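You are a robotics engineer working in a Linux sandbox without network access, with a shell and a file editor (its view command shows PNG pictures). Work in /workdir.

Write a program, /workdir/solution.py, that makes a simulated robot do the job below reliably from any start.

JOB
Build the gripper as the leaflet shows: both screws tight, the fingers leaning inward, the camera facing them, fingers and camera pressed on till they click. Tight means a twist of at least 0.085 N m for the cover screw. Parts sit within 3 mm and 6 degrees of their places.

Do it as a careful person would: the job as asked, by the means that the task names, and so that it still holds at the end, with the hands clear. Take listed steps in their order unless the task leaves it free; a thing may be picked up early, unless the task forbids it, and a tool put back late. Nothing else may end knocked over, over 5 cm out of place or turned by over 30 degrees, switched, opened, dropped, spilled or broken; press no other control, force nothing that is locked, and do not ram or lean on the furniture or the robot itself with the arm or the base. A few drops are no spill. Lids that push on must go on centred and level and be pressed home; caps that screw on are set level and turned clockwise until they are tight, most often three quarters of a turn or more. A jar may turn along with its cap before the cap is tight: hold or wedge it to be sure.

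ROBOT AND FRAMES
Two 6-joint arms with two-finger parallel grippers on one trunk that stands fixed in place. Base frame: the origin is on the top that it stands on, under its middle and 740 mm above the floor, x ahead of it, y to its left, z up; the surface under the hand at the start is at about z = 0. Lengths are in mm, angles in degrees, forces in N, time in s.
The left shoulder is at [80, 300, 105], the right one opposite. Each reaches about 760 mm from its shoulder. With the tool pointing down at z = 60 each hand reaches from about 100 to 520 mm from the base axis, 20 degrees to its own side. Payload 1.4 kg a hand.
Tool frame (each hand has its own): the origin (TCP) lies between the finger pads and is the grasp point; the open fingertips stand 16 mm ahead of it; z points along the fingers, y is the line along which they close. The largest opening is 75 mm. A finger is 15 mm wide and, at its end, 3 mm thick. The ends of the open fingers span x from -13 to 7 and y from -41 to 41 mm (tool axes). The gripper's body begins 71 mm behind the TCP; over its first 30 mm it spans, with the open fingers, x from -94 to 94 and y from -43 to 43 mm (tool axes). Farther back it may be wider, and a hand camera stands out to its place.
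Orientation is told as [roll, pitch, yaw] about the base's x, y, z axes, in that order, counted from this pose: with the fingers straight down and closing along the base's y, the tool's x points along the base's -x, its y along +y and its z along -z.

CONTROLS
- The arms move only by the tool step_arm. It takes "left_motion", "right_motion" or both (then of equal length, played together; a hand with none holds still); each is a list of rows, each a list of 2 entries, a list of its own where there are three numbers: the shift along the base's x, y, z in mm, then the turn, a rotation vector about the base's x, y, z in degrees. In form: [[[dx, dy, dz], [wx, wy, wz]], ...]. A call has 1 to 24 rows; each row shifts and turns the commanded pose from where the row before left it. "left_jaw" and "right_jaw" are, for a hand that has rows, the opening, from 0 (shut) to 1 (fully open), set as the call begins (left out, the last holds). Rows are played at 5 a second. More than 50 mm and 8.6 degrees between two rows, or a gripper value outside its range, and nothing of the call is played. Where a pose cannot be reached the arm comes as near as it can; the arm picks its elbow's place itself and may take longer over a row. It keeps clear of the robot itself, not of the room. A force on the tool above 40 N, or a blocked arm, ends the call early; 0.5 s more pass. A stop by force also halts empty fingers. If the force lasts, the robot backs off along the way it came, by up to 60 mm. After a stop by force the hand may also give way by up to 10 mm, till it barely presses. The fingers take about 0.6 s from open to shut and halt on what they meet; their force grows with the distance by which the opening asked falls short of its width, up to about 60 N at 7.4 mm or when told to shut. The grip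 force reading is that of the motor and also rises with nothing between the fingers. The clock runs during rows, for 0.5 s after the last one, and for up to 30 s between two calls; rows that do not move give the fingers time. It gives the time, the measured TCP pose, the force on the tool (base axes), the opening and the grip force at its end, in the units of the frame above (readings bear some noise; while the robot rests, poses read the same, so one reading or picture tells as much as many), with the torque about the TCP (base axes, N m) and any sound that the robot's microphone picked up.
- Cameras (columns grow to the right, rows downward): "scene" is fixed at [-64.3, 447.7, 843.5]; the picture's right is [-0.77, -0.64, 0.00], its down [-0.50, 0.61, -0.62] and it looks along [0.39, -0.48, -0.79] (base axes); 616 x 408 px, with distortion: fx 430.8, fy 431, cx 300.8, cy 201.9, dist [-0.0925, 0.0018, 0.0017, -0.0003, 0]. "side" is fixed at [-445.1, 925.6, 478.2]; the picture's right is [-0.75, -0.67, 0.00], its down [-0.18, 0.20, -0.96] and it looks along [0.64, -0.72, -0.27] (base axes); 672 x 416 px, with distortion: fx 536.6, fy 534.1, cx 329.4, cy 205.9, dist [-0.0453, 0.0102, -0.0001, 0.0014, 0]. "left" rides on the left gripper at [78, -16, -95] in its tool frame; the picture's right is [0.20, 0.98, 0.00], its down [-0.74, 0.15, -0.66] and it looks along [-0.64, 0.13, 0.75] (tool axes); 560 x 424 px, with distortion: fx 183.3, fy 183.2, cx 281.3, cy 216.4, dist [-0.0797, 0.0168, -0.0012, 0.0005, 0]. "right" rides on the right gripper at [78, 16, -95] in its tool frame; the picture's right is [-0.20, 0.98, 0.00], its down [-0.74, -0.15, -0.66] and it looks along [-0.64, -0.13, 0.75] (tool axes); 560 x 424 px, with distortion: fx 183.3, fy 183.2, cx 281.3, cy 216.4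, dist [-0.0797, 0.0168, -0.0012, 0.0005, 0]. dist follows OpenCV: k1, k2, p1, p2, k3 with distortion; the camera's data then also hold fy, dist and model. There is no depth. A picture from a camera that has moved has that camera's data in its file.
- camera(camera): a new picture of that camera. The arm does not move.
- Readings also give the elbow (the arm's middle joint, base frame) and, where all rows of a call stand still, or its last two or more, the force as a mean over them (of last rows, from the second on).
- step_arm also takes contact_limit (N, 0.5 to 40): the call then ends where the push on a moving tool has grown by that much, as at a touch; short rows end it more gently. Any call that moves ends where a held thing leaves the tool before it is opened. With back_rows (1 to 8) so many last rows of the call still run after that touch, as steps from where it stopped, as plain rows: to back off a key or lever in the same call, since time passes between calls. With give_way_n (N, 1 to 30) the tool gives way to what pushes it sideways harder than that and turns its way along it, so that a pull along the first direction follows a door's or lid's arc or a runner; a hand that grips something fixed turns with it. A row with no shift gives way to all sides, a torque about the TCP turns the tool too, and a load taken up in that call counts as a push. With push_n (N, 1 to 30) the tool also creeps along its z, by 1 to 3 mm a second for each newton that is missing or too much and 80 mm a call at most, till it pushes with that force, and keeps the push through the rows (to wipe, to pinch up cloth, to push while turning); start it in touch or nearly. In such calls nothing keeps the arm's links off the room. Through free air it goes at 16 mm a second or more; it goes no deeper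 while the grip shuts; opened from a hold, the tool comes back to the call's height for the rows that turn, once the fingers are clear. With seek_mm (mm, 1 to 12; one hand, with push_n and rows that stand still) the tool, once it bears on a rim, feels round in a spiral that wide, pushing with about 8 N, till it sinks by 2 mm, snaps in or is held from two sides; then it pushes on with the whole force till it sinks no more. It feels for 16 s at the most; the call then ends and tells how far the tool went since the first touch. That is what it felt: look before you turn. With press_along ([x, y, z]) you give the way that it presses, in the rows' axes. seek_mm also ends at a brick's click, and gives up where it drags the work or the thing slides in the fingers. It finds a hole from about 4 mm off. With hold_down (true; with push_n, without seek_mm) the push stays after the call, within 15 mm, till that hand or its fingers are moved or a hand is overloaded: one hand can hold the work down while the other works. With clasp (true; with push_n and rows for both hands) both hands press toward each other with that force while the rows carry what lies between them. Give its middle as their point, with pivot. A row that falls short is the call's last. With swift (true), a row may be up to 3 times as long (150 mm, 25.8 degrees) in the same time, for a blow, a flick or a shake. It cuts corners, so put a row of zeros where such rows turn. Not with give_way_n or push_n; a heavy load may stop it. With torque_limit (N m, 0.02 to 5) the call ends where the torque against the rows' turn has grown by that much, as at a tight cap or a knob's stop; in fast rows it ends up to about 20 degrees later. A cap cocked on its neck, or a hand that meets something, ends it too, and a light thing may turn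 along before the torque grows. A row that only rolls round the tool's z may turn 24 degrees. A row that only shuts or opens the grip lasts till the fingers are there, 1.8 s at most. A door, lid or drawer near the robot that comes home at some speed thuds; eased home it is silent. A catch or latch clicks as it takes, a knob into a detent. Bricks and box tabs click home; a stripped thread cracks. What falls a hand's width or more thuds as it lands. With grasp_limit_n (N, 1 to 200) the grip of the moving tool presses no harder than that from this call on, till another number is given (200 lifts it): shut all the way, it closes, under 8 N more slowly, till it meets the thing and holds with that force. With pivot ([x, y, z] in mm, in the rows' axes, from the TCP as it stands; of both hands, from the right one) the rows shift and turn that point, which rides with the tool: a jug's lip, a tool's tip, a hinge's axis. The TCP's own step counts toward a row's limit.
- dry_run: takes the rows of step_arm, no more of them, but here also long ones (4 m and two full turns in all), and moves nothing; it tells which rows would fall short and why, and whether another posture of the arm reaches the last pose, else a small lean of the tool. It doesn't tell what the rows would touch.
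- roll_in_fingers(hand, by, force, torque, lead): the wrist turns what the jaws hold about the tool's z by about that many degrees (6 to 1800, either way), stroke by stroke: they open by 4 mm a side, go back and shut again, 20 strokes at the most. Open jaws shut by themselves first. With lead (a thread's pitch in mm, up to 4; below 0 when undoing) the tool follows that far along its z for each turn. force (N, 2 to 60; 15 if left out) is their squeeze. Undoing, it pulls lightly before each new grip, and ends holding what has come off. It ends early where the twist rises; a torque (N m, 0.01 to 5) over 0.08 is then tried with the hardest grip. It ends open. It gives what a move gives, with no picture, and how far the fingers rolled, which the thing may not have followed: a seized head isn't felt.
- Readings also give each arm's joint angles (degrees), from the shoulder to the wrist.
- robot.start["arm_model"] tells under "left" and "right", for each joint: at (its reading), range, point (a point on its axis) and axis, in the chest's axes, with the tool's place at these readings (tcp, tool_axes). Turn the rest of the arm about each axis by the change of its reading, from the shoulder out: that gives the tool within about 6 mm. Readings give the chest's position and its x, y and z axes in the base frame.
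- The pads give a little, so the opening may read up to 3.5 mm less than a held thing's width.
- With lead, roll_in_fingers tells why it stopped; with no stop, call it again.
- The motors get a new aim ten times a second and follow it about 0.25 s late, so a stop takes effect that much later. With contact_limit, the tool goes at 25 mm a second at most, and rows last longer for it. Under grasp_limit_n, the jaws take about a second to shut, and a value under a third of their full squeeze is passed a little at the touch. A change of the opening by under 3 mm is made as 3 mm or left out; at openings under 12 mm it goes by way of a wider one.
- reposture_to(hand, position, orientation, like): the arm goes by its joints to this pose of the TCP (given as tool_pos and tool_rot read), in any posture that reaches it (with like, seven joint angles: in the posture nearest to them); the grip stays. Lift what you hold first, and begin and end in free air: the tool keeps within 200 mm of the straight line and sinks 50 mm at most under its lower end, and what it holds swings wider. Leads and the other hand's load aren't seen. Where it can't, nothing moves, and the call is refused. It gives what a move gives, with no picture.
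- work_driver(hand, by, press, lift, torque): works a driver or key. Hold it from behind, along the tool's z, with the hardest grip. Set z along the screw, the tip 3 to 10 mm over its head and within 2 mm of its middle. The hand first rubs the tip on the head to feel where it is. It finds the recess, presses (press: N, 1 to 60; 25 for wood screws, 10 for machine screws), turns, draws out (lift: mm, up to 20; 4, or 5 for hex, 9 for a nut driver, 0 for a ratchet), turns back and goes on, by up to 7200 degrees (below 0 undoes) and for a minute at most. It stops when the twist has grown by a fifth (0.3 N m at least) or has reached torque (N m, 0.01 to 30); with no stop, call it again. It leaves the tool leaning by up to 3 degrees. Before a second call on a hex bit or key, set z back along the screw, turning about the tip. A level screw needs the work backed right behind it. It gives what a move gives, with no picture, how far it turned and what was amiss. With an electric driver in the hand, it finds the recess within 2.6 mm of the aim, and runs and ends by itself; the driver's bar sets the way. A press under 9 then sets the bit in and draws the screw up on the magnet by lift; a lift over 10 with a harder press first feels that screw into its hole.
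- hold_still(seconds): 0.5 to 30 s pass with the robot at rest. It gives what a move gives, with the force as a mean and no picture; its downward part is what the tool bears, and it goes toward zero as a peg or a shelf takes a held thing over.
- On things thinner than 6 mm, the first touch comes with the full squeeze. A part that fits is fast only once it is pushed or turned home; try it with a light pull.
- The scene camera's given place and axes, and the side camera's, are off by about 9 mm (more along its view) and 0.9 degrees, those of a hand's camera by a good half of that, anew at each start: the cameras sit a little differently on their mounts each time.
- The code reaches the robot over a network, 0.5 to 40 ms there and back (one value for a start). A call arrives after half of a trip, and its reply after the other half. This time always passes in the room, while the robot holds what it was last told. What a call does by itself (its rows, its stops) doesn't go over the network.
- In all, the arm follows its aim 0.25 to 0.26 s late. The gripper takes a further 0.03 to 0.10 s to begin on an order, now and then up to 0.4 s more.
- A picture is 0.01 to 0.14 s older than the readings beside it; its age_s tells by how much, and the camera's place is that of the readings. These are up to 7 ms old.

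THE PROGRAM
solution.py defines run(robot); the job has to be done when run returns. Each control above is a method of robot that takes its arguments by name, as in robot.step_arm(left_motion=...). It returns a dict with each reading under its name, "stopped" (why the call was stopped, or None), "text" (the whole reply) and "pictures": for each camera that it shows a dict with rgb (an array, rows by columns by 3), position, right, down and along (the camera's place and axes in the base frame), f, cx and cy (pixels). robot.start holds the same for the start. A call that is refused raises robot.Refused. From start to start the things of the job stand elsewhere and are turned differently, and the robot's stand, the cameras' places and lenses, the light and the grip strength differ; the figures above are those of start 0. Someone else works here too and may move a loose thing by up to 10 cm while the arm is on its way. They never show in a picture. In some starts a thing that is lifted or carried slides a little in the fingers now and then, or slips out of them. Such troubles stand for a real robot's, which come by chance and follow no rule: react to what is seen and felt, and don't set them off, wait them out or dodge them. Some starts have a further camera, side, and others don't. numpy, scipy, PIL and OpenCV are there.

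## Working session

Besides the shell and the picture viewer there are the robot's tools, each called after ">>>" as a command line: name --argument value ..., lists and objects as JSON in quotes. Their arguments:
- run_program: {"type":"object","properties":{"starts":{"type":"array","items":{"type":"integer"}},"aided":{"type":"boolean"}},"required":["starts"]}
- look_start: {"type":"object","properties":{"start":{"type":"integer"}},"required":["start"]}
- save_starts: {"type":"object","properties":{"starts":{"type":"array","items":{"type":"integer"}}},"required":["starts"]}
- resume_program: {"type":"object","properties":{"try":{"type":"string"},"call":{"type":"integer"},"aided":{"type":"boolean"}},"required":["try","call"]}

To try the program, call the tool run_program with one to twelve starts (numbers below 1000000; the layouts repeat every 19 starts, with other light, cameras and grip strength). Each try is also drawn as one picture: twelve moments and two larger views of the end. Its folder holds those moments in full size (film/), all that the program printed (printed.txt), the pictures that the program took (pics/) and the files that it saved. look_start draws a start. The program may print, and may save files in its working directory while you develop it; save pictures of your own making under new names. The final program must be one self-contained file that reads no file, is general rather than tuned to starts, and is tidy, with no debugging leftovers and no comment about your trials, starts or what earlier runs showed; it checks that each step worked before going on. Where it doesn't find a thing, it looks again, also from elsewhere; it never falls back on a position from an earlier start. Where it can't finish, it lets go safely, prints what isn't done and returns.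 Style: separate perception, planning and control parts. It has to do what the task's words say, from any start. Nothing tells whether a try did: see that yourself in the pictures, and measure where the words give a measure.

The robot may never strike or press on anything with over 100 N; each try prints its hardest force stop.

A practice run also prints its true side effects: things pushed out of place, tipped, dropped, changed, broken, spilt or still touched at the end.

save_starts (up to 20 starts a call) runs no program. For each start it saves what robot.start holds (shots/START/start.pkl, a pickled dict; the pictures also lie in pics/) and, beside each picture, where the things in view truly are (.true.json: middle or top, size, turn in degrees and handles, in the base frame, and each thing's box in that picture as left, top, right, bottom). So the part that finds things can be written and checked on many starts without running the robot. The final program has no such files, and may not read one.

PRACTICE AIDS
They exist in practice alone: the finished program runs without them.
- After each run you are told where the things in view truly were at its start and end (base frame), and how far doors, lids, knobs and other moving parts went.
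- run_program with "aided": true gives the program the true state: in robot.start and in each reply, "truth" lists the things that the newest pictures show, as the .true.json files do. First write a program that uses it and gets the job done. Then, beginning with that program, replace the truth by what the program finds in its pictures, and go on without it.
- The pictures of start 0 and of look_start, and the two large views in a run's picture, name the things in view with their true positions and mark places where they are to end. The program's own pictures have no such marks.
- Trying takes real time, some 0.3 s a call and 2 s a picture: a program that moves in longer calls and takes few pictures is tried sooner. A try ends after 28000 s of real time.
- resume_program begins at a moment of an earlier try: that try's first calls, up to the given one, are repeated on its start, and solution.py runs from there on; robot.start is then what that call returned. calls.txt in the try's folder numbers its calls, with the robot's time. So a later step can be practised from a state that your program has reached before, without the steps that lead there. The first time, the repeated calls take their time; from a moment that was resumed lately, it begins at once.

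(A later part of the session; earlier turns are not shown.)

```bash
cd /workdir; cat src/f_belief.py src/g_scene.py src/h_clutter.py
```

```text
# ----------------------------------------------------------------------------
# Perception: where the hands, their cameras and the things truly are
# ----------------------------------------------------------------------------

HANDS = ("left", "right")


def read_pose(reading, hand):
    axes = Rotation.from_euler("xyz", reading[hand + "_tool_rot"], degrees=True).as_matrix()
    return frame(axes @ TOOL_DOWN, reading[hand + "_tool_pos"])


def camera_pose(data):
    return frame(orthonormal(np.array([data["right"], data["down"], data["along"]]).T), data["position"])


def spread(*sigmas):
    return np.diag(np.square(np.array(sigmas, float)))


@dataclass(eq=False)
class Thing:
    """Its pose is in the base frame, or in the tool frame while a hand holds it."""
    kind: "Kind"
    pose: np.ndarray
    rows: slice
    hand: str = None
    fitted: bool = False

    @property
    def points(self):
        """A few points spread over it."""
        points = self.kind.shape.point
        return apply(self.pose, points[::len(points) // 24 + 1])


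class Belief:
    """A Kalman filter over the arms' errors, the cameras' mounts and the things' poses.

    An arm's errors are its joints' offsets, their play, and the misplacement of its foot.
    """
    SAG = [0, 0.85, -1.7, 1.5, 0, 0] + [0] * 6 + [0, 0, -6, 0, -0.85, 0]
    OFFSET = [0.5, 0.35, 0.5, 2.5, 1.2, 2.5]
    PLAY = [0.1, 0.03, 0.03, 0.06, 0.06, 0.07]
    FADE = [0.5, 15, 15, 15, 10, 5]
    FOOT = [12, 4, 2.5, 0.3, 0.3, 0.01]

    def __init__(self, start):
        chest = shift(start["chest position"])
        self.chains = {hand: Chain(start["arm_model"][hand], chest) for hand in HANDS}
        self.mounts = {hand: inv(read_pose(start, hand)) @ camera_pose(start["pictures"][hand]) for hand in HANDS}
        self.errors = {hand: np.array(self.SAG) for hand in HANDS}
        self.last = {hand: self.posture(start, hand) for hand in HANDS}
        self.things = []
        self.cov = np.zeros((0, 0))
        self.arm_rows = {hand: self._grow(spread(*self.OFFSET, *self.PLAY, *self.FOOT)) for hand in HANDS}
        self.mount_rows = {hand: self._grow(spread(4, 4, 6, 0.3, 0.3, 0.3)) for hand in HANDS}
        for hand in HANDS:
            self.absorb(partial(self.tool, hand, self.last[hand]), read_pose(start, hand), spread(0.4, 0.4, 0.3, 0, 0, 0))

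    def _grow(self, block):
        size = len(self.cov)
        self.cov = np.pad(self.cov, (0, len(block)))
        self.cov[size:, size:] = block
        return slice(size, len(self.cov))

    def posture(self, reading, hand):
        """The joint angles that give the pose as it is read."""
        angles = np.array(reading[hand + "_joint angles"])[JOINTS]
        return self.chains[hand].solve(read_pose(reading, hand), angles)[0][0]

    def add(self, kind, pose, doubt):
        self.things.append(Thing(kind, pose, self._grow(doubt)))
        return self.things[-1]

    def reset(self, thing, pose, doubt, hand=None):
        self.cov[thing.rows], self.cov[:, thing.rows] = 0, 0
        self.cov[thing.rows, thing.rows] = doubt
        thing.pose, thing.hand = pose, hand

    def loosen(self, thing, doubt):
        self.cov[thing.rows, thing.rows] += doubt

    def moved(self, hand, posture):
        """Lets the play of the joints fade as the arm moves on."""
        kept = np.exp(-norm(posture - self.last[hand]) / np.array(self.FADE))
        rows = np.arange(6, 12) + self.arm_rows[hand].start
        self.errors[hand][6:12] *= kept
        self.cov[rows] *= kept[:, None]
        self.cov[:, rows] *= kept
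        self.cov[rows, rows] += (1 - kept ** 2) * np.square(self.PLAY)
        self.last[hand] = posture

    def arm(self, hand):
        """The arm as it truly moves for given readings of its joints."""
        chain, errors = self.chains[hand], self.errors[hand]
        return chain.corrected(shift(chain.foot) @ nudge(errors[12:]) @ shift(-chain.foot), errors[:6] + errors[6:12])

    def tool(self, hand, posture):
        """The tool's true pose, and how that depends on what the filter holds."""
        arm = self.arm(hand)
        tool = arm.pose(posture)
        by_joint = (arm.rates(posture, tool[:3, 3]).reshape(6, 2, 3) @ tool[:3, :3]).reshape(6, 6).T
        slope = np.zeros((6, len(self.cov)))
        slope[:, self.arm_rows[hand]] = np.hstack([by_joint, by_joint, adjoint(inv(tool) @ shift(arm.foot))])
        return tool, slope

    def camera(self, hand, posture):
        tool, slope = self.tool(hand, posture)
        slope = adjoint(inv(self.mounts[hand])) @ slope
        slope[:, self.mount_rows[hand]] += np.eye(6)
        return tool @ self.mounts[hand], slope

    def located(self, thing, postures):
        pose, slope = thing.pose, np.zeros((6, len(self.cov)))
        if thing.hand:
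            tool, slope = self.tool(thing.hand, postures[thing.hand])
            pose, slope = tool @ thing.pose, adjoint(inv(thing.pose)) @ slope
        slope[:, thing.rows] += np.eye(6)
        return pose, slope

    def relative(self, thing, other, postures):
        """The thing's pose in the other's axes."""
        (pose, slope), (base, by_base) = self.located(thing, postures), self.located(other, postures)
        pose = inv(base) @ pose
        return pose, slope - adjoint(inv(pose)) @ by_base

    def hand_over(self, thing, hand, postures):
        """From now on the thing goes with that hand, or with the table if there is none."""
        pose, slope = self.located(thing, postures)
        if hand:
            tool, by_tool = self.tool(hand, postures[hand])
            pose = inv(tool) @ pose
            slope = slope - adjoint(inv(pose)) @ by_tool
        link = slope @ self.cov
        self.cov[thing.rows], self.cov[:, thing.rows] = link, link.T
        self.cov[thing.rows, thing.rows] = link @ slope.T
        thing.pose, thing.hand = pose, hand

    def seen(self, thing, picture):
        """The thing's pose in the camera's axes."""
        camera, by_camera = self.camera(picture.hand, picture.postures[picture.hand])
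        pose, slope = self.located(thing, picture.postures)
        pose = inv(camera) @ pose
        return pose, slope - adjoint(inv(pose)) @ by_camera

    def seen_hand(self, hand):
        slope = np.zeros((6, len(self.cov)))
        slope[:, self.mount_rows[hand]] = -adjoint(self.mounts[hand])
        return inv(self.mounts[hand]), slope

    def aim(self, picture):
        """Tells a picture where it was taken from."""
        picture.eye = inv(self.mounts[picture.hand])
        picture.view = inv(self.camera(picture.hand, picture.postures[picture.hand])[0])

    def _apply(self, step):
        for hand in HANDS:
            self.errors[hand] = self.errors[hand] + step[self.arm_rows[hand]]
            self.mounts[hand] = self.mounts[hand] @ nudge(step[self.mount_rows[hand]])
        for thing in self.things:
            thing.pose = thing.pose @ nudge(step[thing.rows])

    def absorb(self, predict, pose, information, pull=np.zeros(6)):
        """Takes in a measured pose; predict gives the expected one and its slope."""
        total = np.zeros(len(self.cov))
        for _ in range(2):
            expected, slope = predict()
            link = self.cov @ slope.T
            gain = link @ np.linalg.inv(np.eye(6) + information @ slope @ link)
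            step = gain @ (pull + information @ (as_step(inv(expected) @ pose) + slope @ total))
            self._apply(step - total)
            total = step
        self.cov -= gain @ information @ link.T
        self.cov = (self.cov + self.cov.T) / 2

    def assume(self, predict, pose, sigmas, about=(0, 0, 0)):
        """Takes in that a pose is known, to within sigmas for shifts of a point and turns about it."""
        into = adjoint(shift(np.negative(about)))
        self.absorb(predict, pose, into.T @ np.diag(1 / np.square(sigmas)) @ into)

    def in_hand(self, thing):
        slope = np.zeros((6, len(self.cov)))
        slope[:, thing.rows] = np.eye(6)
        return thing.pose, slope

    def clamp(self, thing, hold):
        """Takes in that the jaws have centred a part and squared it to their pads."""
        grip = hold.grip
        axes = frame(rot([0, 0, grip.yaw]), [*grip.at, grip.low + grip.bite / 2])
        away = as_step(inv(thing.pose @ axes) @ inv(hold.pose) @ axes)
        squared = np.array([0, 1, 0, 1, 0, grip.flat])
        pose = thing.pose @ axes @ nudge(away * squared) @ inv(axes)
        self.loosen(thing, adjoint(axes) @ spread(0.25, 30, 0.25, 30, 0.5, 30 if grip.flat else 1.5) @ adjoint(axes).T)
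        into = adjoint(inv(axes))
        self.absorb(partial(self.in_hand, thing), pose, into.T @ np.diag(squared * 25.0) @ into)

    def surprise(self, predict, pose, information):
        """By how many standard deviations a measured pose misses the expected one."""
        expected, slope = predict()
        miss = as_step(inv(expected) @ pose)
        return np.sqrt(miss @ np.linalg.solve(np.eye(6) + information @ slope @ self.cov @ slope.T, information @ miss))


# ----------------------------------------------------------------------------
# Perception: finding and following the things on the table
# ----------------------------------------------------------------------------

CELL = 3.0
TABLE = np.stack(np.meshgrid(np.arange(-150, 720, CELL), np.arange(-620, 620, CELL), indexing="ij"), -1)


def on_table(picture, height):
    """The pixels of the table's cells at that height, and how well the picture shows each."""
    points = apply(picture.view, np.dstack([TABLE, np.full(TABLE.shape[:2], height)])).astype(np.float32)
    pixels, distance = picture.project(points).astype(np.float32), norm(points, axis=2)
    steepness = (inv(picture.view)[2, 3] - height) / distance
    weight = cv2.remap(picture.clear(), pixels, None, cv2.INTER_NEAREST) * (points[..., 2] > 30)
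    return pixels, weight * ramp(steepness, 0.25, 0.6) * np.minimum(1, (280 / distance) ** 2)


def colour_share(pictures, colour, height):
    """For each cell of the table, the share of the views that see that colour there."""
    votes, total = 0, 0.05
    for picture in pictures:
        pixels, weight = on_table(picture, height)
        found, wood = (cv2.remap(picture.colour(c), pixels, None, cv2.INTER_LINEAR) for c in (colour, WOOD))
        votes = votes + weight * found
        total = total + weight * (0.2 + 0.8 * np.minimum(found + wood, 1))
    return (votes / total).astype(np.float32)


def blurred(cells, radius):
    return cv2.GaussianBlur(cells, (0, 0), max(radius / CELL, 0.5))


def turns_of(kind, step):
    return np.arange(0, kind.period, step) if kind.period else [0.0]


class Scene:
    """What is known of the table, and the ways of learning more from pictures."""

    def __init__(self, start):
        self.belief = Belief(start)
        self.pictures = []

    def all(self, kind):
        return [thing for thing in self.belief.things if thing.kind is kind]

    @property
    def housing(self):
        return self.all(HOUSING)[0]

    def occluders(self, picture, but=None):
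        found = picture.own_hand()
        for thing in self.belief.things:
            if thing is not but:
                found.append((thing.kind.shape, self.belief.seen(thing, picture)[0]))
        return found

    def bared(self, eye, points, but=None):
        """Which of the points no thing on the table hides from there."""
        bare = np.ones(len(points), bool)
        for thing in self.belief.things:
            if thing is not but and not thing.hand:
                into = inv(thing.pose)
                bare &= ~thing.kind.shape.hides(apply(into, eye), apply(into, points), 2)
        return bare

    def see_own_hand(self, picture):
        """Learns how the camera sits on the hand from the fingers that it shows."""
        predict = partial(self.belief.seen_hand, picture.hand)
        expected, slope = predict()
        jaws = Shape.joined([(jaw, shift([0, side * picture.openings[picture.hand] / 2, 0]))
                             for side, jaw in JAWS.items()]).finish(1.5)
        doubt = slope @ self.belief.cov @ slope.T
        starts = [shift([0, 0, depth * np.sqrt(doubt[0, 0] / 25)]) @ expected for depth in (0, -8, 8)]
        fits = [fit_shape(picture, jaws, expected, doubt, [(PALM, start)], start) for start in starts]
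        fit = max(filter(None, fits), key=lambda fit: fit.agreement, default=None)
        if fit and fit.agreement > 0.6:
            self.belief.absorb(predict, fit.pose, fit.information, fit.pull)
        self.belief.aim(picture)
        return fit

    def follow(self, thing, picture, start=None):
        """Takes in what a picture tells of a thing, if it shows it about where it should be."""
        self.belief.moved(picture.hand, picture.postures[picture.hand])
        self.belief.aim(picture)
        predict = partial(self.belief.seen, thing, picture)
        expected, slope = predict()
        fit = fit_shape(picture, thing.kind.shape, expected, slope @ self.belief.cov @ slope.T,
                        self.occluders(picture, thing), start)
        if not fit or fit.agreement < 0.65 or fit.score < 0.2 or (fit.bare < 0.3 and not thing.fitted):
            return None
        if self.belief.surprise(predict, fit.pose, fit.information) > 6:
            return None
        self.belief.absorb(predict, fit.pose, fit.information, fit.pull)
        self.belief.aim(picture)
        return fit

    def seeds(self, kind, pictures, floor):
        """Places on the table that have this kind's colour and about its size."""
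        size = kind.shape.high - kind.shape.low
        radius = np.sqrt(size[0] * size[1]) / 2
        height = min(0.6 * size[2], 15) if radius < 25 else 4
        share = colour_share(pictures, kind.colour, height)
        if radius > 25 and self.all(HOUSING):
            share *= self.boxes().gap(np.dstack([TABLE, np.full(TABLE.shape, [height, 0])])) > 0
        merit = blurred(share, 0.55 * radius) - blurred(share, 1.2 * radius + 6)
        merit *= ramp(blurred(floor, radius + 10), 0.1, 0.3)
        peaks = (merit == cv2.dilate(merit, np.ones((7, 7)))) & (merit > 0.07)
        return TABLE[peaks][np.argsort(-merit[peaks])]

    def views_of(self, point, colour, pictures, count=3):
        """The pictures that show that colour at that point best, from different sides."""
        choices = []
        for picture in pictures:
            seen = apply(picture.view, point)
            pixel = picture.project(seen)
            if picture.shows(seen, 12):
                around = pixel + np.mgrid[-4:5, -4:5].reshape(2, -1).T
                shown = sample(picture.clear(), around).mean() * min(1, 0.1 + 8 * sample(picture.colour(colour), around).mean())
                toward = unit(inv(picture.view)[:3, 3] - point)
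                choices.append([shown * ramp(toward[2], 0.2, 0.5) / norm(seen), toward, picture])
        chosen = []
        while len(chosen) < count and choices:
            merit, toward, picture = choices.pop(int(np.argmax([choice[0] for choice in choices])))
            if merit < 1 / 900:
                break
            chosen.append(picture)
            for choice in choices:
                choice[0] *= 0.6 + 0.4 * ramp(norm(choice[1] - toward), 0, 0.6)
        return chosen

    def guesses(self, kind, poses, reach, views, others):
        """Each of the poses slid over the table to where it suits the views best, the best first."""
        step = max(1.2, reach / 8)
        steps = np.arange(-int(reach / step), int(reach / step) + 1) * step
        grid = np.stack(np.meshgrid(steps, steps, indexing="ij"), -1)
        found = []
        for pose in poses:
            total = 0
            for picture in views:
                outline = Outline(picture, kind.shape, picture.view @ pose, others[picture], most=120)
                moved = np.tensordot(grid, [outline.flow(pose[k, :3]) for k in (0, 1)], 1)
                gap = max(1.3, step * picture.focal[0] / norm(outline.pose[:3, 3]))
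                score = outline.colour_score(moved, gap) + (outline.edge_score(moved) if step < 2 else 0)
                total = total + (score + cv2.dilate(score, np.ones((3, 3)))) / 2
            best = np.unravel_index(total.argmax(), total.shape)
            found.append((total[best] / len(views), shift([*grid[best], 0]) @ pose))
        return sorted(found, key=lambda guess: -guess[0])

    def judge(self, kind, pose, views, others, doubt):
        """Fits a guess in each view; gives its merit and the mean of the fitted poses."""
        fits = [(picture, fit_shape(picture, kind.shape, picture.view @ pose, doubt, others[picture])) for picture in views]
        fits = [(picture, fit) for picture, fit in fits if fit]
        if not fits:
            return 0.0, pose
        merits = np.array([fit.agreement * fit.score for _, fit in fits])
        weights = np.array([fit.bare for _, fit in fits])
        steps = [as_step(inv(picture.view @ pose) @ fit.pose) for picture, fit in fits]
        step = np.average(steps, 0, np.maximum(merits * weights, 1e-3) ** 2)
        up = pose[2, :3]
        step = np.r_[step[:3] - up * (step[:3] @ up), up * (step[3:] @ up)]
        return merits @ weights / (weights.sum() + 0.3), pose @ nudge(step)

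    def identify(self, kind, place, pictures, height=0.0, but=None):
        """The likeliest pose of such a thing standing near that place, and its merit."""
        shape, large = kind.shape, kind.shape.radius > 60
        views = self.views_of(np.array([*place, height + min(shape.middle[2], 14)]), kind.colour, pictures)
        if not views:
            return 0.0, None
        others = {picture: self.occluders(picture, but) for picture in views}
        poses = [upright(*place, height, turn) @ shift(-shape.middle * [1, 1, 0])
                 for turn in turns_of(kind, 7.5 if large or kind is PINION else 15)]
        for reach in (30, 30, 10) if large else (4 + 0.25 * shape.radius,):
            guesses = self.guesses(kind, poses, reach, views, others)
            poses = [pose for _, pose in guesses[:8]]
        doubt = spread(4, 4, 3, 1, 1, 4) if large else spread(1.5, 1.5, 1.5, 0.5, 0.5, 6)
        chosen = []
        for score, pose in guesses:
            if len(chosen) < 3 and score > max(0.08, 0.7 * guesses[0][0]) and all(
                    abs(wrap(yaw_of(pose) - yaw_of(other), kind.period)) > 20 for other in chosen):
                chosen.append(pose)
        return max((self.judge(kind, pose, views, others, doubt) for pose in chosen),
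                   key=lambda result: result[0], default=(0.0, None))

    def housing_fit(self, view, place):
        """The housing as one picture shows it near that place, however far the arm may err."""
        poses = [upright(*place, 0, turn) for turn in turns_of(HOUSING, 7.5)]
        guesses = self.guesses(HOUSING, poses, 30, [view], {view: view.own_hand()})[:3]
        for aside, (_, pose) in itertools.product([(0, 0), *disc(36, sides=6)], guesses):
            start = view.view @ shift([*aside, 0]) @ pose
            fit = fit_shape(view, HOUSING.shape, start, spread(9, 9, 8, 3, 3, 4), view.own_hand())
            if fit and fit.agreement > 0.78 and fit.score > 0.5:
                return fit
        return None

    def locate_housing(self, hand):
        """Finds the housing in one hand's pictures, which also tells how that arm errs."""
        pictures = [picture for picture in self.pictures if picture.hand == hand]
        seeds = self.seeds(HOUSING, pictures, colour_share(pictures, WOOD, 0))[:3]
        for seed in [known.pose[:2, 3] for known in self.all(HOUSING)] + list(seeds):
            fits = [(view, self.housing_fit(view, seed)) for view in self.views_of(np.array([*seed, 30]), PALE, pictures, 4)]
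            fits = sorted(((view, fit) for view, fit in fits if fit), key=lambda entry: -entry[1].score * entry[1].bare)
            log("housing", hand, [(fit.agreement, fit.score) for _, fit in fits])
            if fits and not self.all(HOUSING):
                pose = inv(fits[0][0].view) @ fits[0][1].pose
                self.belief.add(HOUSING, upright(*pose[:2, 3], 0, yaw_of(pose)), spread(30, 30, 0.05, 0.02, 0.02, 5))
            if any(self.follow(self.housing, view, fit.pose) for view, fit in fits):
                for picture in sorted(pictures, key=lambda picture: norm(apply(picture.view, self.housing.pose[:3, 3]))):
                    self.follow(self.housing, picture)
                for picture in self.pictures:
                    self.belief.aim(picture)
                return True
        return False

    def boxes(self, but=None):
        return Boxes([(thing.pose, *corners) for thing in self.belief.things
                      if not thing.hand and thing is not but for corners in thing.kind.boxes])

    def taken(self, point, margin=3, but=None):
        """Whether a point lies in a known thing on the table."""
        return self.boxes(but).gap(np.array([[*point, margin]]))[0] < 0

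    def ground(self, place):
        """The height of what a thing would stand on there."""
        x, y, _ = apply(inv(self.housing.pose), [*place, 0])
        return 8.0 if abs(x) < 80 and abs(y - 9) < 61 else 0.0

    def search(self, kind, pictures):
        """Adds the things of this kind that the pictures show and that are not yet known."""
        floor = colour_share(pictures, WOOD, 0)
        if kind is SCREW:
            floor[norm(TABLE - self.housing.pose[:2, 3], axis=2) < 100] = 1
        seeds = [seed for seed in self.seeds(kind, pictures, floor) if not self.taken([*seed, self.ground(seed) + 3], 0)]
        found = [self.identify(kind, seed, pictures, self.ground(seed)) for seed in seeds[:40 if kind is SCREW else 8]]
        self.debug = [(round(m, 2), None if p is None else p[:2, 3].round().tolist()) for m, p in found]
        for merit, pose in sorted(found, key=lambda result: -result[0]):
            if merit > (0.12 if kind is PINION else 0.2) and len(self.all(kind)) < kind.count and not self.taken(apply(pose, kind.boxes[0].mean(0)), 0):
                thing = self.belief.add(kind, pose, spread(3, 3, 0.1, 0.1, 0.1, 5))
                for picture in self.views_of(apply(pose, kind.boxes[0].mean(0)), kind.colour, pictures, 4):
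                    self.follow(thing, picture)

    def find_post(self, pictures):
        """The post stands in the holder, on the side of the key with the red handle."""
        def redness(pose):
            top = apply(pose, [62, 0, 100])
            views = self.views_of(top, RED, pictures)
            return sum(sample(view.colour(RED), view.project(apply(view.view, [top])))[0] for view in views)

        holder = self.all(HOLDER)[0].pose
        holder = max((holder, holder @ upright(0, 0, 0, 180)), key=redness)
        self.belief.add(KEY, holder @ shift([62, 0, 4]), spread(2, 2, 1, 1, 1, 5))
        post = self.belief.add(POST, holder @ shift([15, 0, 4.3]), spread(2, 2, 0.3, 0.5, 0.5, 2))
        for picture in self.views_of(apply(post.pose, [0, 0, 60]), PALE, pictures):
            self.follow(post, picture)


class Clutter:
    """Whatever else stands about: the space through which no picture has shown the table."""
    STEP, TOP = 10.0, 340.0
    CORNER = np.array([-250.0, -750.0, 0.0])
    SIZE = (110, 151, 50)

    def __init__(self, scene):
        cells = self.CORNER + self.STEP * np.stack(np.indices(self.SIZE), -1)
        ground = cells[:, :, 0]
        beside = scene.boxes().gap(np.dstack([ground, np.full(ground.shape[:2], 30)])) < 0
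        low = cells[:, :, :25].astype(np.float32)
        free = sum(self.seen_through(scene, picture, low, beside) for picture in scene.pictures) > 0.5
        height = np.where(free.any(2), self.STEP * free.argmax(2), self.TOP)
        for chain in scene.belief.chains.values():
            swept = norm(ground - chain.foot, axis=2) < 380
            height[swept] = np.minimum(height[swept], 130)
        height = ndimage.grey_opening(height, 2)
        height = np.minimum(height, self.leaning(scene, ground, height))
        self.height = np.where(ground[..., 0] > 350, ndimage.grey_closing(height, (1, 11)), height)
        self.distance = self.STEP * ndimage.distance_transform_edt(cells[..., 2] >= self.height[..., None])

    @staticmethod
    def seen_through(scene, picture, cells, beside):
        """Which cells the picture shows against the table; beside known things, against those too."""
        known = np.zeros(picture.rgb.shape[:2], np.uint8)
        for thing in scene.belief.things:
            for low, high in thing.kind.boxes:
                corners = apply(picture.view @ thing.pose, list(itertools.product(*zip(low - 3, high + 3))))
                if corners[:, 2].min() > 20:
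                    cv2.fillConvexPoly(known, cv2.convexHull(picture.project(corners).astype(np.int32)), 1)
        masks = np.dstack([picture.colour(WOOD), np.maximum(picture.colour(WOOD), cv2.dilate(known, np.ones((3, 3))))])
        masks = cv2.erode((cv2.blur(masks * picture.clear()[..., None], (3, 3)) > 0.5).astype(np.uint8), np.ones((3, 3)))
        points = apply(picture.view, cells)
        seen = sample(masks, picture.project(points))
        downward = inv(picture.view)[2, 3] - cells[..., 2] > 0.2 * norm(points, axis=-1)
        return np.where(beside[..., None], seen[..., 1], seen[..., 0]) * picture.shows(points) * downward

    def leaning(self, scene, ground, height):
        """How high the leaflet can be, as it leans away from the robot; what is not pale may be upright."""
        pale = sample(colour_share(scene.pictures, PALE, 10), (ground[..., 1::-1] - TABLE[0, 0, ::-1]) / CELL)
        pale = ndimage.uniform_filter(pale, (3, 7))
        limit = np.full(height.shape, self.TOP)
        for row in range(1, len(limit) - 2):
            foot = (height[row - 1] < 20) & (pale[row + 2] > 0.5) & (ground[row, :, 0] > 350)
            limit[row] = np.where(foot, 2 * self.STEP, np.minimum(limit[row - 1] + 1.9 * self.STEP, self.TOP))
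        return ndimage.maximum_filter(limit * (height >= 20), (1, 3))

    def gap(self, balls):
        places = (balls[..., :3].reshape(-1, 3) - self.CORNER) / self.STEP
        distance = ndimage.map_coordinates(self.distance, places.T, order=1, mode="nearest")
        return distance.reshape(balls.shape[:-1]) - balls[..., 3] - self.STEP
```

```bash
cd /workdir; cat src/i_plan.py src/j_control.py
```

```text
@dataclass
class Grip:
    """A way to take a standing part: the tool's heading on it, its width there, and the band that the pads cover.

    The pads' middle lies at that place on the part, or lip beside it. Only a firm grip serves to fit the part.
    """
    yaw: float
    width: float
    low: float
    bite: float
    flat: bool = True
    lip: float = 0.0
    at: tuple = (0, 0)
    firm: bool = True

    def fits(self, opening):
        """Whether jaws that have stopped at that opening can be holding the part."""
        return self.width - 4 < opening < self.width + 2

    def pose(self, pitch):
        """The tool's pose in the part's axes."""
        depths = np.linspace(15.5, -11, 54)
        rear = np.interp(-depths, -JAW_PROFILE[:, 0], JAW_PROFILE[:, 1])
        pad = np.array([[x, 0, z] for z, back in zip(depths, rear) for x in np.arange(JAW_FRONT, back, -0.5)])
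        axes = tool_axes(self.yaw, pitch)
        pad = pad @ axes.T
        lowest = pad[:, 2].min()
        middle = pad[pad[:, 2] < lowest + self.bite].mean(0) + self.lip * axes[:, 0]
        return frame(axes, [*(self.at - middle[:2]), self.low - lowest])


def across(low, bite, y=None, x=None, **options):
    """The grips that close along a part's y or x, given its width that way."""
    return [Grip(yaw, width, low, bite, **options) for yaw, width in ((0, y), (180, y), (90, x), (-90, x)) if width]


def around(low, bite, width, step=30, lips=(0,)):
    return [Grip(yaw, width, low, bite, False, lip) for yaw in range(15, 375, step) for lip in lips]


SPARE = 9.0
PITCHES = (-35, -28, -20, -10, -4, 2, 10, 20, 30, 38, 45)
GRIPS = {MOTOR: across(16, 11, 24.2, 40), PINION: around(1.6, 7.4, 27.4), RACK: across(13, 13, 12, 10),
         COVER: around(6, 9, 21.9), SCREW: around(12.8, 5, 9.9, 15, (0, 3, -3)),
         FINGER: across(4, 14, 22.1) + across(48.5, 11, 10, 6, at=(-19, 0), firm=False),
         TIP: across(7, 14, 18, 14) + across(14, 7, 18, 14, firm=False), POST: across(48, 18, 8, 14),
         CAMERA: across(12, 20, x=42) + across(14, 14, y=32, at=(0, -4))}


@dataclass(eq=False)
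class Hold:
    """Which hand takes a part, and the tool's pose in the part's axes."""
    hand: str
    grip: Grip
    pose: np.ndarray
    liking: float


def holds_of(kind):
    """The holds in which the open hand keeps clear of the part itself."""
    part, holds = Boxes([(np.eye(4), *corners) for corners in kind.boxes]), []
    for grip, pitch in itertools.product(GRIPS[kind], PITCHES):
        pose = grip.pose(pitch)
        if part.gap(carried(pose[None], hand_balls(grip.width + SPARE, np.array([78, 0, -95])))).min() > 0.5:
            holds += [Hold(hand, grip, pose, 1 - abs(pitch - 12) / 80 - abs(grip.lip) / 15 - 0.2 * (not grip.firm)) for hand in HANDS]
    return holds


HOLDS = {kind: holds_of(kind) for kind in GRIPS}


class Room:
    """All that one arm must keep clear of just now."""

    def __init__(self, scene, clutter, hand, postures, ignore=()):
        belief, other = scene.belief, HANDS[hand == "left"]
        self.arm, self.clutter, self.lens = belief.arm(hand), clutter, belief.mounts[hand][:3, 3]
        standing = [thing for thing in belief.things if not thing.hand and thing not in ignore]
        boxes = [(thing.pose, *corners) for thing in standing for corners in thing.kind.boxes]
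        boxes += [(np.eye(4), *box(3000, 3000, -200, 0)), (np.eye(4), *box(130, 90, 0, 700, (-25, 0))),
                  (belief.arm(other).pose(postures[other]), [-105, -65, -230], [110, 65, 25])]
        self.boxes = Boxes(boxes)
        self.other = [belief.arm(other).foot, *belief.arm(other).links(postures[other])[1][0, 1:4]]
        self.load = [part_balls(thing.kind, thing.pose) for thing in belief.things if thing.hand == hand]

    def gap(self, postures, opening, loaded=False):
        """For each posture, how far the arm keeps from everything."""
        tools, points, _ = self.arm.links(postures)
        hand = carried(tools, np.vstack([hand_balls(opening, self.lens)] + self.load * loaded))
        forearm = np.stack([points[:, 2] + (points[:, 3] - points[:, 2]) * t for t in (0.4, 0.6, 0.8, 1)] + [points[:, 4]], 1)
        balls = np.concatenate([hand, np.pad(forearm, ((0, 0), (0, 0), (0, 1)), constant_values=48)], 1)
        gap = self.boxes.gap(balls).min(1)
        if self.clutter:
            gap = np.minimum(gap, self.clutter.gap(balls).min(1) + 5)
        foot = np.broadcast_to(self.arm.foot, points[:, 1].shape)
        links = [(hand, foot, points[:, 1], 52), (hand, points[:, 1], points[:, 2], 42)]
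        links += [(balls, a[None], b[None], 62) for a, b in zip(self.other, self.other[1:])]
        return np.minimum.reduce([gap] + [gap_to_segment(*link).min(1) - radius for *link, radius in links])

    def free(self, a, b, opening, margin):
        """Whether the way between two postures is clear; near its ends it may be as tight as they are."""
        postures = np.linspace(a, b, int(np.abs(a - b).max() / 1.5) + 2)
        gap = self.gap(postures, opening, True)
        places = self.arm.links(postures)[0][:, :3, 3]
        needed = [gap[k] - 1 + 0.15 * norm(places - places[k], axis=1) for k in (0, -1)]
        return (gap > np.minimum(margin, np.minimum(*needed))).all()

    def lowest(self, posture):
        balls = carried(self.arm.links(posture)[0], np.vstack([JAW_BALLS] + self.load))
        return (balls[..., 2] - balls[..., 3]).min()

    def raised(self, posture, by):
        """A posture that holds the hand higher, or as nearly so as the joints allow."""
        goal, room = self.arm.solve(shift([0, 0, by]) @ self.arm.pose(posture), posture)
        if room[0] > 2:
            return goal[0]
        return np.clip(posture - np.array([0, 0.12, 0.07, 0, 0, 0]) * by, self.arm.low + 2, self.arm.high - 2)

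    def path(self, start, goal, opening):
        """Postures that lead from start to goal, or None."""
        heights = sorted(itertools.product((0, 25, 60, 100, 150), repeat=2), key=sum)
        near = np.abs(goal - start).max() < 12
        for margin, floor in ((22, 0 if near else 70), (10, 0)):
            sides = []
            for end in (start, goal):
                tops = {by: self.raised(end, by) if by else end for by in (0, 25, 60, 100, 150)}
                sides.append({by: top for by, top in tops.items() if self.lowest(top) > floor and (
                    not by or self.gap(top, opening, True)[0] > margin and self.free(end, top, opening, margin))})
            ways = [(sides[0][a], sides[1][b]) for a, b in heights if a in sides[0] and b in sides[1]]
            for first, last in ways:
                if self.free(first, last, opening, margin):
                    return [first, last, goal]
            for (first, last), lifted in itertools.product(ways[::-1][:3], (HIGH, HIGHER, FAR)):
                over = [np.r_[end[0], lifted, end[5]] for end in (first, last)]
                way = [first, *over, last]
                if self.gap(over, opening, True).min() > margin and all(
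                        self.free(a, b, opening, margin) for a, b in zip(way, way[1:])):
                    return way + [goal]
        return None


HIGHER, HIGH, FAR = [-7.7, 98.2, 81.5, 90], [7.9, 82.6, 79.5, 90], [16.9, 69.6, 75.5, 90]
PARKED = np.array([-15, *HIGHER, 0])
SURVEY = np.array([[turn, *bends, twist] for bends, turn, twist in (
    (HIGH, 5, 0), (FAR, 20, -85), (FAR, 25, 100), (HIGH, 50, 50), (HIGH, 50, -40), (HIGHER, 35, 112),
    (HIGHER, 30, 0), (HIGHER, -10, -100), (HIGHER, -10, 60), (HIGHER, -30, 0))])
SECOND_SURVEY = np.array([[turn, *FAR, twist] for turn, twist in itertools.product((25, 42, 60), (-60, 0, 60))])


@dataclass
class Move:
    """A thing is taken in a hold, to the wanted place of that number or else to a spot on the table."""
    merit: float
    thing: Thing
    hold: Hold
    place: int = None
    spot: np.ndarray = None


class Planner:
    """Chooses holds and ways for carrying a part from where it stands to where it is wanted."""
    STROKE_STEP = 7.5

    def __init__(self, scene, postures):
        self.scene, self.postures, self.clutter = scene, postures, None
        self.doubts = {}

    def room(self, hand):
        return Room(self.scene, self.clutter, hand, self.postures)

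    def free_room(self, hand, ignore=()):
        """The room that the arm has once the other stands aside."""
        return Room(self.scene, self.clutter, hand, dict.fromkeys(HANDS, PARKED), ignore)

    def merits(self, thing, poses, rise, wanted=None):
        """How well each hold can take or leave the thing at each of the poses; below zero it cannot."""
        holds = HOLDS[thing.kind]
        merits, groups = np.full((len(holds), len(poses)), -1.0), {}
        for k, hold in enumerate(holds):
            if wanted is None or wanted[k]:
                groups.setdefault((hold.hand, hold.grip.width), []).append(k)
        for (hand, width), rows in groups.items():
            room = self.free_room(hand, [thing])
            tools = np.array([pose @ holds[k].pose for k in rows for pose in poses])
            _, first, same = np.unique(tools.round(2).reshape(-1, 16) + 0.0, axis=0, return_index=True, return_inverse=True)
            merit, tools = np.ones(len(first)), tools[first]
            for up in (rise, 0, 8, rise / 2):
                alive = np.flatnonzero(merit > 0)
                postures, spare = room.arm.solve(shift([0, 0, up]) @ tools[alive])
                good, gap = spare > 2.5, np.full(len(spare), -1.0)
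                if good.any():
                    gap[good] = room.gap(postures[good], width + SPARE)
                worth = np.where(gap > -0.6, np.minimum(0.25 + gap / 3, 1) * np.minimum(0.2 + spare / 12, 1), -1)
                merit[alive] = np.minimum(merit[alive], worth)
            merits[rows] = merit[same].reshape(len(rows), -1)
        return merits.T * [hold.liking * self.doubts.get((thing, hold), 1) for hold in holds]

    def tried(self, move):
        """Should the thing have to be taken again, other holds come first."""
        for hold in HOLDS[move.thing.kind]:
            if hold.hand == move.hold.hand:
                unlike = norm(rotvec(hold.pose[:3, :3].T @ move.hold.pose[:3, :3]))
                self.doubts[move.thing, hold] = self.doubts.get((move.thing, hold), 1) * (0.5 + 0.5 * ramp(unlike, 0, 40))

    def spots(self, thing):
        """Free places on the table to set a thing down, those that both hands reach well first."""
        places = np.array(list(itertools.product(range(150, 480, 40), range(-360, 361, 40), [30])), float)
        here = self.scene.belief.located(thing, self.postures)[0][:3, 3]
        balls = np.c_[places, np.full(len(places), thing.kind.shape.radius)]
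        gap = np.minimum(self.scene.boxes(thing).gap(balls), self.clutter.gap(balls))
        cost = norm(places[:, :2] - [260, 0], axis=1) + 0.3 * norm(places - here, axis=1) - 3 * np.minimum(gap, 60)
        return [places[k, :2] for k in np.argsort(cost) if gap[k] > 15]

    def standings(self, thing, spot):
        return [upright(*spot, 0, yaw) @ shift(-thing.kind.shape.middle * [1, 1, 0]) for yaw in range(0, 360, 30)]

    def resting_place(self, thing, hold):
        """A pose on the table in which a held thing can be left."""
        wanted = [other is hold for other in HOLDS[thing.kind]]
        for spot in self.spots(thing):
            poses = self.standings(thing, spot)
            merits = self.merits(thing, poses, approach(thing.kind), wanted).max(1)
            if merits.max() > 0.1 * self.doubts.get((thing, hold), 1):
                return poses[merits.argmax()]
        raise Trouble(f"there is no room to set the {thing.kind.name} down")

    def choose(self, things, places, rise):
        """The best way to bring one of the things toward one of the places: straight there, or to a spot for a new hold."""
        kind = things[0].kind
        taking = np.array([self.merits(thing, [thing.pose], approach(kind))[0] for thing in things])
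        leaving = self.merits(things[0], places, rise, [hold.grip.firm for hold in HOLDS[kind]])
        merits = np.minimum(taking[:, None], leaving)
        which, where, how = np.unravel_index(merits.argmax(), merits.shape)
        best = Move(merits.max(), things[which], HOLDS[kind][how], where)
        leaving = leaving.max(0)
        for thing, take in zip(things, taking):
            for spot in self.spots(thing)[::2][:12]:
                if best.merit >= 0.33 * min(take.max(), leaving.max()):
                    break
                poses = self.standings(thing, spot)
                there = self.merits(thing, poses, approach(kind), (take > 0) | (leaving > 0))
                merits = 0.4 * np.minimum(np.minimum(take, there), np.minimum(there, leaving).max(1, keepdims=True))
                where, how = np.unravel_index(merits.argmax(), merits.shape)
                if merits.max() > best.merit:
                    best = Move(merits.max(), thing, HOLDS[kind][how], spot=poses[where])
        return best

    def hiding_places(self, near):
        """Patches of the table to look at for a missing thing, and from how many sides."""
        housing = self.scene.housing.pose
        if near is not None:
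            yield ring(disc(90, near[:2]), 10), 3
            yield from ((ring(disc(60, place), 10), 2) for place in disc(220, near[:2], 5))
        for x, y, length, width in ((0, 55, 130, 40), (0, -50, 130, 30), (78, 0, 25, 90), (-78, 0, 25, 90)):
            yield apply(housing, ring(oblong(length, width, 10, (x, y)), 15)), 2
        for holder in self.scene.all(HOLDER):
            for x, y, length, width in ((0, 38, 170, 10), (0, -38, 170, 10), (93, 0, 10, 60), (-93, 0, 10, 60)):
                yield apply(holder.pose, ring(oblong(length, width, 4, (x, y)), 15)), 2
        for x, y in itertools.product((470, 310, 150), range(-400, 401, 160)):
            yield ring(disc(120, (x, y)), 10), 2

    def viewpoints(self, points, but=None, backs=(60, 90, 130)):
        """Hands and tool poses that show the points from near by, the best first and the next from other sides."""
        middle, found = points.mean(0), []
        stands = itertools.product(range(0, 360, 30), (5, 20, 35), backs)
        tools = np.array([frame(tool_axes(yaw, pitch), middle) @ shift([0, 0, -back]) for yaw, pitch, back in stands])
        for hand in HANDS:
            room = self.free_room(hand)
            postures, spare = room.arm.solve(tools)
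            for tool in tools[(spare > 3) & (room.gap(postures, 45) > 12)]:
                eye = apply(tool, room.lens)
                found.append([self.scene.bared(eye, points, but).mean() / norm(eye - middle), unit(eye - middle), hand, tool])
        while found:
            _, side, hand, tool = found.pop(int(np.argmax([view[0] for view in found])))
            yield hand, tool
            for view in found:
                view[0] *= 0.3 + 0.7 * ramp(norm(view[1] - side), 0, 0.8)

    def stroke(self, screw, place):
        """The hand that can turn a screw farthest in one go, and its poses on the way, clockwise."""
        headings, best = np.arange(360, 0, -self.STROKE_STEP), (None, [])
        for pitch, hand in itertools.product((0, 7, 14), HANDS):
            tools = np.array([place @ Grip(heading, 9.9, 14.4, 4).pose(pitch) for heading in headings])
            room = self.free_room(hand, [screw])
            postures, spare = room.arm.solve(tools)
            good = (spare > 4) & (room.gap(postures, 21) > -0.5)
            high = room.arm.solve(shift([0, 0, 25]) @ tools)[1] > 2
            for first in np.flatnonzero(good & high):
                rows = list(itertools.takewhile(lambda k: good[k], np.roll(np.arange(len(good)), -first)[:24]))
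                while rows and not high[rows[-1]]:
                    rows.pop()
                if len(rows) > len(best[1]) + pitch / 4:
                    best = hand, tools[rows]
        return best


def approach(kind):
    """From how far above its hold a part is first looked at."""
    return max(kind.shape.high[2] - GRIPS[kind][0].low + 12, 30)


# ----------------------------------------------------------------------------
# Control
# ----------------------------------------------------------------------------

FULL_OPENING = 75.0
STILL = [[0.0, 0.0, 0.0], [0.0, 0.0, 0.0]]


class Trouble(Exception):
    """A step did not work out."""


class Lost(Trouble):
    """A thing of that kind has to be looked for, first around that place if one is known."""

    def __init__(self, message, kind, place):
        super().__init__(message)
        self.kind, self.place = kind, place


class Rig:
    """The robot's newest readings, and its cameras."""

    def __init__(self, robot, belief):
        self.robot, self.belief = robot, belief
        self.postures, self.openings = {}, {}
        self.note(robot.start)

    def note(self, reading):
        self.reading = reading
        for hand in HANDS:
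            self.postures[hand] = self.belief.posture(reading, hand)
            self.openings[hand] = reading[hand + "_opening"]

    def picture(self, hand, reply=None):
        reply = reply or self.robot.camera(camera=hand)
        picture = Picture(reply["pictures"][hand], hand, dict(self.postures), dict(self.openings))
        self.belief.moved(hand, picture.postures[hand])
        self.belief.aim(picture)
        return picture


class Arm:
    """Moves one arm by its joints, and makes up for their softness and friction."""
    STIFFNESS = np.radians([80, 80, 80, 10, 10, 10])
    FRICTION = np.array([0.2, 0.34, 0.32, 0.27, 0.28, 0.22])

    def __init__(self, rig, hand):
        self.rig, self.hand, self.chain = rig, hand, rig.belief.chains[hand]
        self.aim, self.sounds = self.posture, []
        self.sag, self.sag_doubt = np.zeros(6), 0.1
        self.stiff = False

    @property
    def posture(self):
        return self.rig.postures[self.hand]

    @property
    def opening(self):
        return self.rig.openings[self.hand]

    @property
    def true(self):
        return self.rig.belief.arm(self.hand)

    @property
    def pose(self):
        return self.true.pose(self.posture)

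    @property
    def force(self):
        reading = self.rig.reading
        return np.array(reading.get(self.hand + "_mean force", reading[self.hand + "_contact_force"]))

    def play(self, aims, rest=0, opening=None, **options):
        """Plays one row for each aim, and some still ones; tells whether a torque limit ended them."""
        aims = [self.aim, *aims]
        aims = aims[:1] + [aim for a, b in zip(aims, aims[1:]) for aim in np.linspace(a, b, self.rows_for(a, b) + 1)[1:]]
        aims += aims[-1:] * rest
        if opening is not None:
            options[self.hand + "_jaw"] = float(np.clip(opening / FULL_OPENING, 0, 1))
        for first in range(0, len(aims) - 1, 24):
            batch = aims[first:first + 25]
            poses = self.chain.links(batch)[0]
            rows = [[(b[:3, 3] - a[:3, 3]).round(5).tolist(), rotvec(b[:3, :3] @ a[:3, :3].T).round(5).tolist()]
                    for a, b in zip(poses, poses[1:])]
            try:
                reply = self.rig.robot.step_arm(**{self.hand + "_motion": rows}, **options)
            except self.rig.robot.Refused as refusal:
                raise Trouble(f"the {self.hand} arm refused a move: {refusal}") from refusal
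            self.rig.note(reply)
            self.sounds += [sound for sound in ("snap", "click") if sound in str(reply.get("heard"))]
            stopped = reply["stopped"] or next((key for key in reply if "out of reach" in key), None)
            if stopped:
                self.aim, self.sag_doubt = self.posture, 0.3
                if "torque" in stopped:
                    return True
                raise Trouble(f"the {self.hand} arm fell short: {stopped}")
            self.aim = batch[-1]
        return False

    def rows_for(self, start, goal):
        a, b = self.chain.links([start, goal])[0]
        return int(max(norm(b[:3, 3] - a[:3, 3]) / 48, norm(rotvec(b[:3, :3] @ a[:3, :3].T)) / 8.4)) + 1

    def eased(self, start, goal, pace):
        """Aims from start to goal that begin and end gently and go at most pace mm a row."""
        poses = self.chain.links(np.linspace(start, goal, 13))[0]
        length = max(max(norm(b[:3, 3] - a[:3, 3]) / pace, norm(rotvec(b[:3, :3] @ a[:3, :3].T)) / 8)
                     for a, b in zip(poses, poses[1:])) * 12
        if length < 1:
            return [goal] * bool(length > 1e-6)
        count = int(length) + 3
        steps = np.minimum(np.minimum(np.arange(count) + 0.7, count - np.arange(count) - 0.3), 2)
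        return list(start + (goal - start) * (np.cumsum(steps) / steps.sum())[:, None])

    def drag(self, lead):
        """How far friction keeps the joints behind an aim that led them by so much."""
        return self.FRICTION * np.tanh(lead / 0.5)

    def learn_sag(self, before):
        """Notes where the joints hang in free air, after a move from that posture."""
        self.sag_doubt += 0.001 + (0.02 * norm(self.posture - before)) ** 2
        gain = self.sag_doubt / (self.sag_doubt + 0.025)
        self.sag = self.sag + gain * (self.aim - self.posture - self.drag(self.aim - self.sag - before) - self.sag)
        self.sag_doubt *= 1 - gain

    def aim_for(self, posture, start):
        """The aim that brings the joints from start to that posture in free air."""
        lead = posture - start
        for _ in range(4):
            lead = posture - start + self.drag(lead)
        return start + self.sag + lead

    def travel(self, path, opening=None, pace=40):
        stops = [self.posture]
        for posture in path:
            if np.abs(posture - stops[-1]).max() > 1e-3:
                stops.append(posture)
        ends = [self.aim] + [self.aim_for(b, a) for a, b in zip(stops, stops[1:])]
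        self.play([aim for a, b in zip(ends, ends[1:]) for aim in self.eased(a, b, pace)], 1, opening)
        self.learn_sag(stops[max(len(stops) - 2, 0)])

    def solve(self, goal):
        (posture,), (room,) = self.true.solve(goal, self.posture)
        if room < 0.3:
            raise Trouble(f"the {self.hand} arm cannot reach that far")
        return posture

    def toward(self, goal):
        """One move toward a pose in free air."""
        before = self.posture
        aims = self.eased(self.aim, self.aim_for(self.solve(goal), before), 12)
        self.play(aims, int(not aims))
        self.learn_sag(before)

    def miss(self, goal, point):
        """By how much a point of the tool, and the tool's axes, fall short of a goal."""
        pose = self.pose
        return np.r_[apply(goal, point) - apply(pose, point), rotvec(goal[:3, :3] @ pose[:3, :3].T)]

    def settle(self, goal, within=1.0, point=(0, 0, 10), tries=6):
        """Moves toward a pose again and again, until a point of the tool lies close to where it should."""
        for _ in range(tries):
            self.toward(goal)
            miss = self.miss(goal, point)
            if norm(miss[:2]) < within and abs(miss[2]) < max(within, 0.8) and norm(miss[3:]) < 0.6 + 0.3 * within:
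                return True
        return False

    def strain(self, force, point, torque=(0, 0, 0)):
        """How far the joints' aims must lead them for the tool to exert a force at a point."""
        rates = self.true.rates(self.posture, point)
        return (np.degrees(rates[:, :3]) @ force / 1000 + rates[:, 3:] @ torque) / self.STIFFNESS

    def slide(self, poses, rest=1, **options):
        """Leads the tool through poses, one a row, without minding whether it can follow."""
        postures, room = self.true.solve(poses, self.posture)
        if room.min() < 0:
            raise Trouble(f"the {self.hand} arm cannot reach that far")
        lead = self.aim_for(postures[-1], self.posture) - postures[-1]
        return self.play(list(postures + lead), rest, **options)

    def rise(self, height):
        """Goes straight up, gently at first, and no farther than the joints allow."""
        start = self.pose
        poses = np.array([shift([0, 0, height * share]) @ start for share in (0.07, 0.17, 0.33, 0.53, 0.75, 0.92, 1)])
        poses = poses[self.true.solve(poses, self.posture)[1] > 0.5]
        if len(poses):
            self.slide(poses)

    def twist_through(self, tools):
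        """Turns what the jaws hold through these poses; tells up to which one, and the torque (N m) that then held against it."""
        stopped = self.slide(tools[1:len(tools) - 4 * self.stiff], 0, torque_limit=0.2)
        reached = int(np.argmax((tools[:, :3, :3] * self.pose[:3, :3]).sum((1, 2))))
        self.stiff = stopped or self.rig.reading[self.hand + "_moment"][2] > 0.12
        if not self.stiff or reached + 4 >= len(tools):
            return reached, 0.0
        twists = []
        for reached in range(reached + 1, reached + 5):
            self.slide(tools[reached:reached + 1], 0)
            twists.append(self.rig.reading[self.hand + "_moment"][2])
        log("twists", reached, twists)
        return reached, np.mean(twists[1:])

    def push(self, pose, force, point, rest=2, pace=6):
        """Holds the tool at a pose and presses downward at a point of it."""
        aim = self.solve(pose) + self.sag + self.strain(-force * EZ, apply(pose, point))
        self.play(self.eased(self.aim, aim, pace), rest)

    def relax(self):
        """Ends all pushing where the tool stands."""
        self.play(self.eased(self.aim, self.posture + self.sag, 10), 1)

    def jaws(self, opening, rows=2, **options):
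        self.play([], rows, opening, **options)
        return self.opening
```

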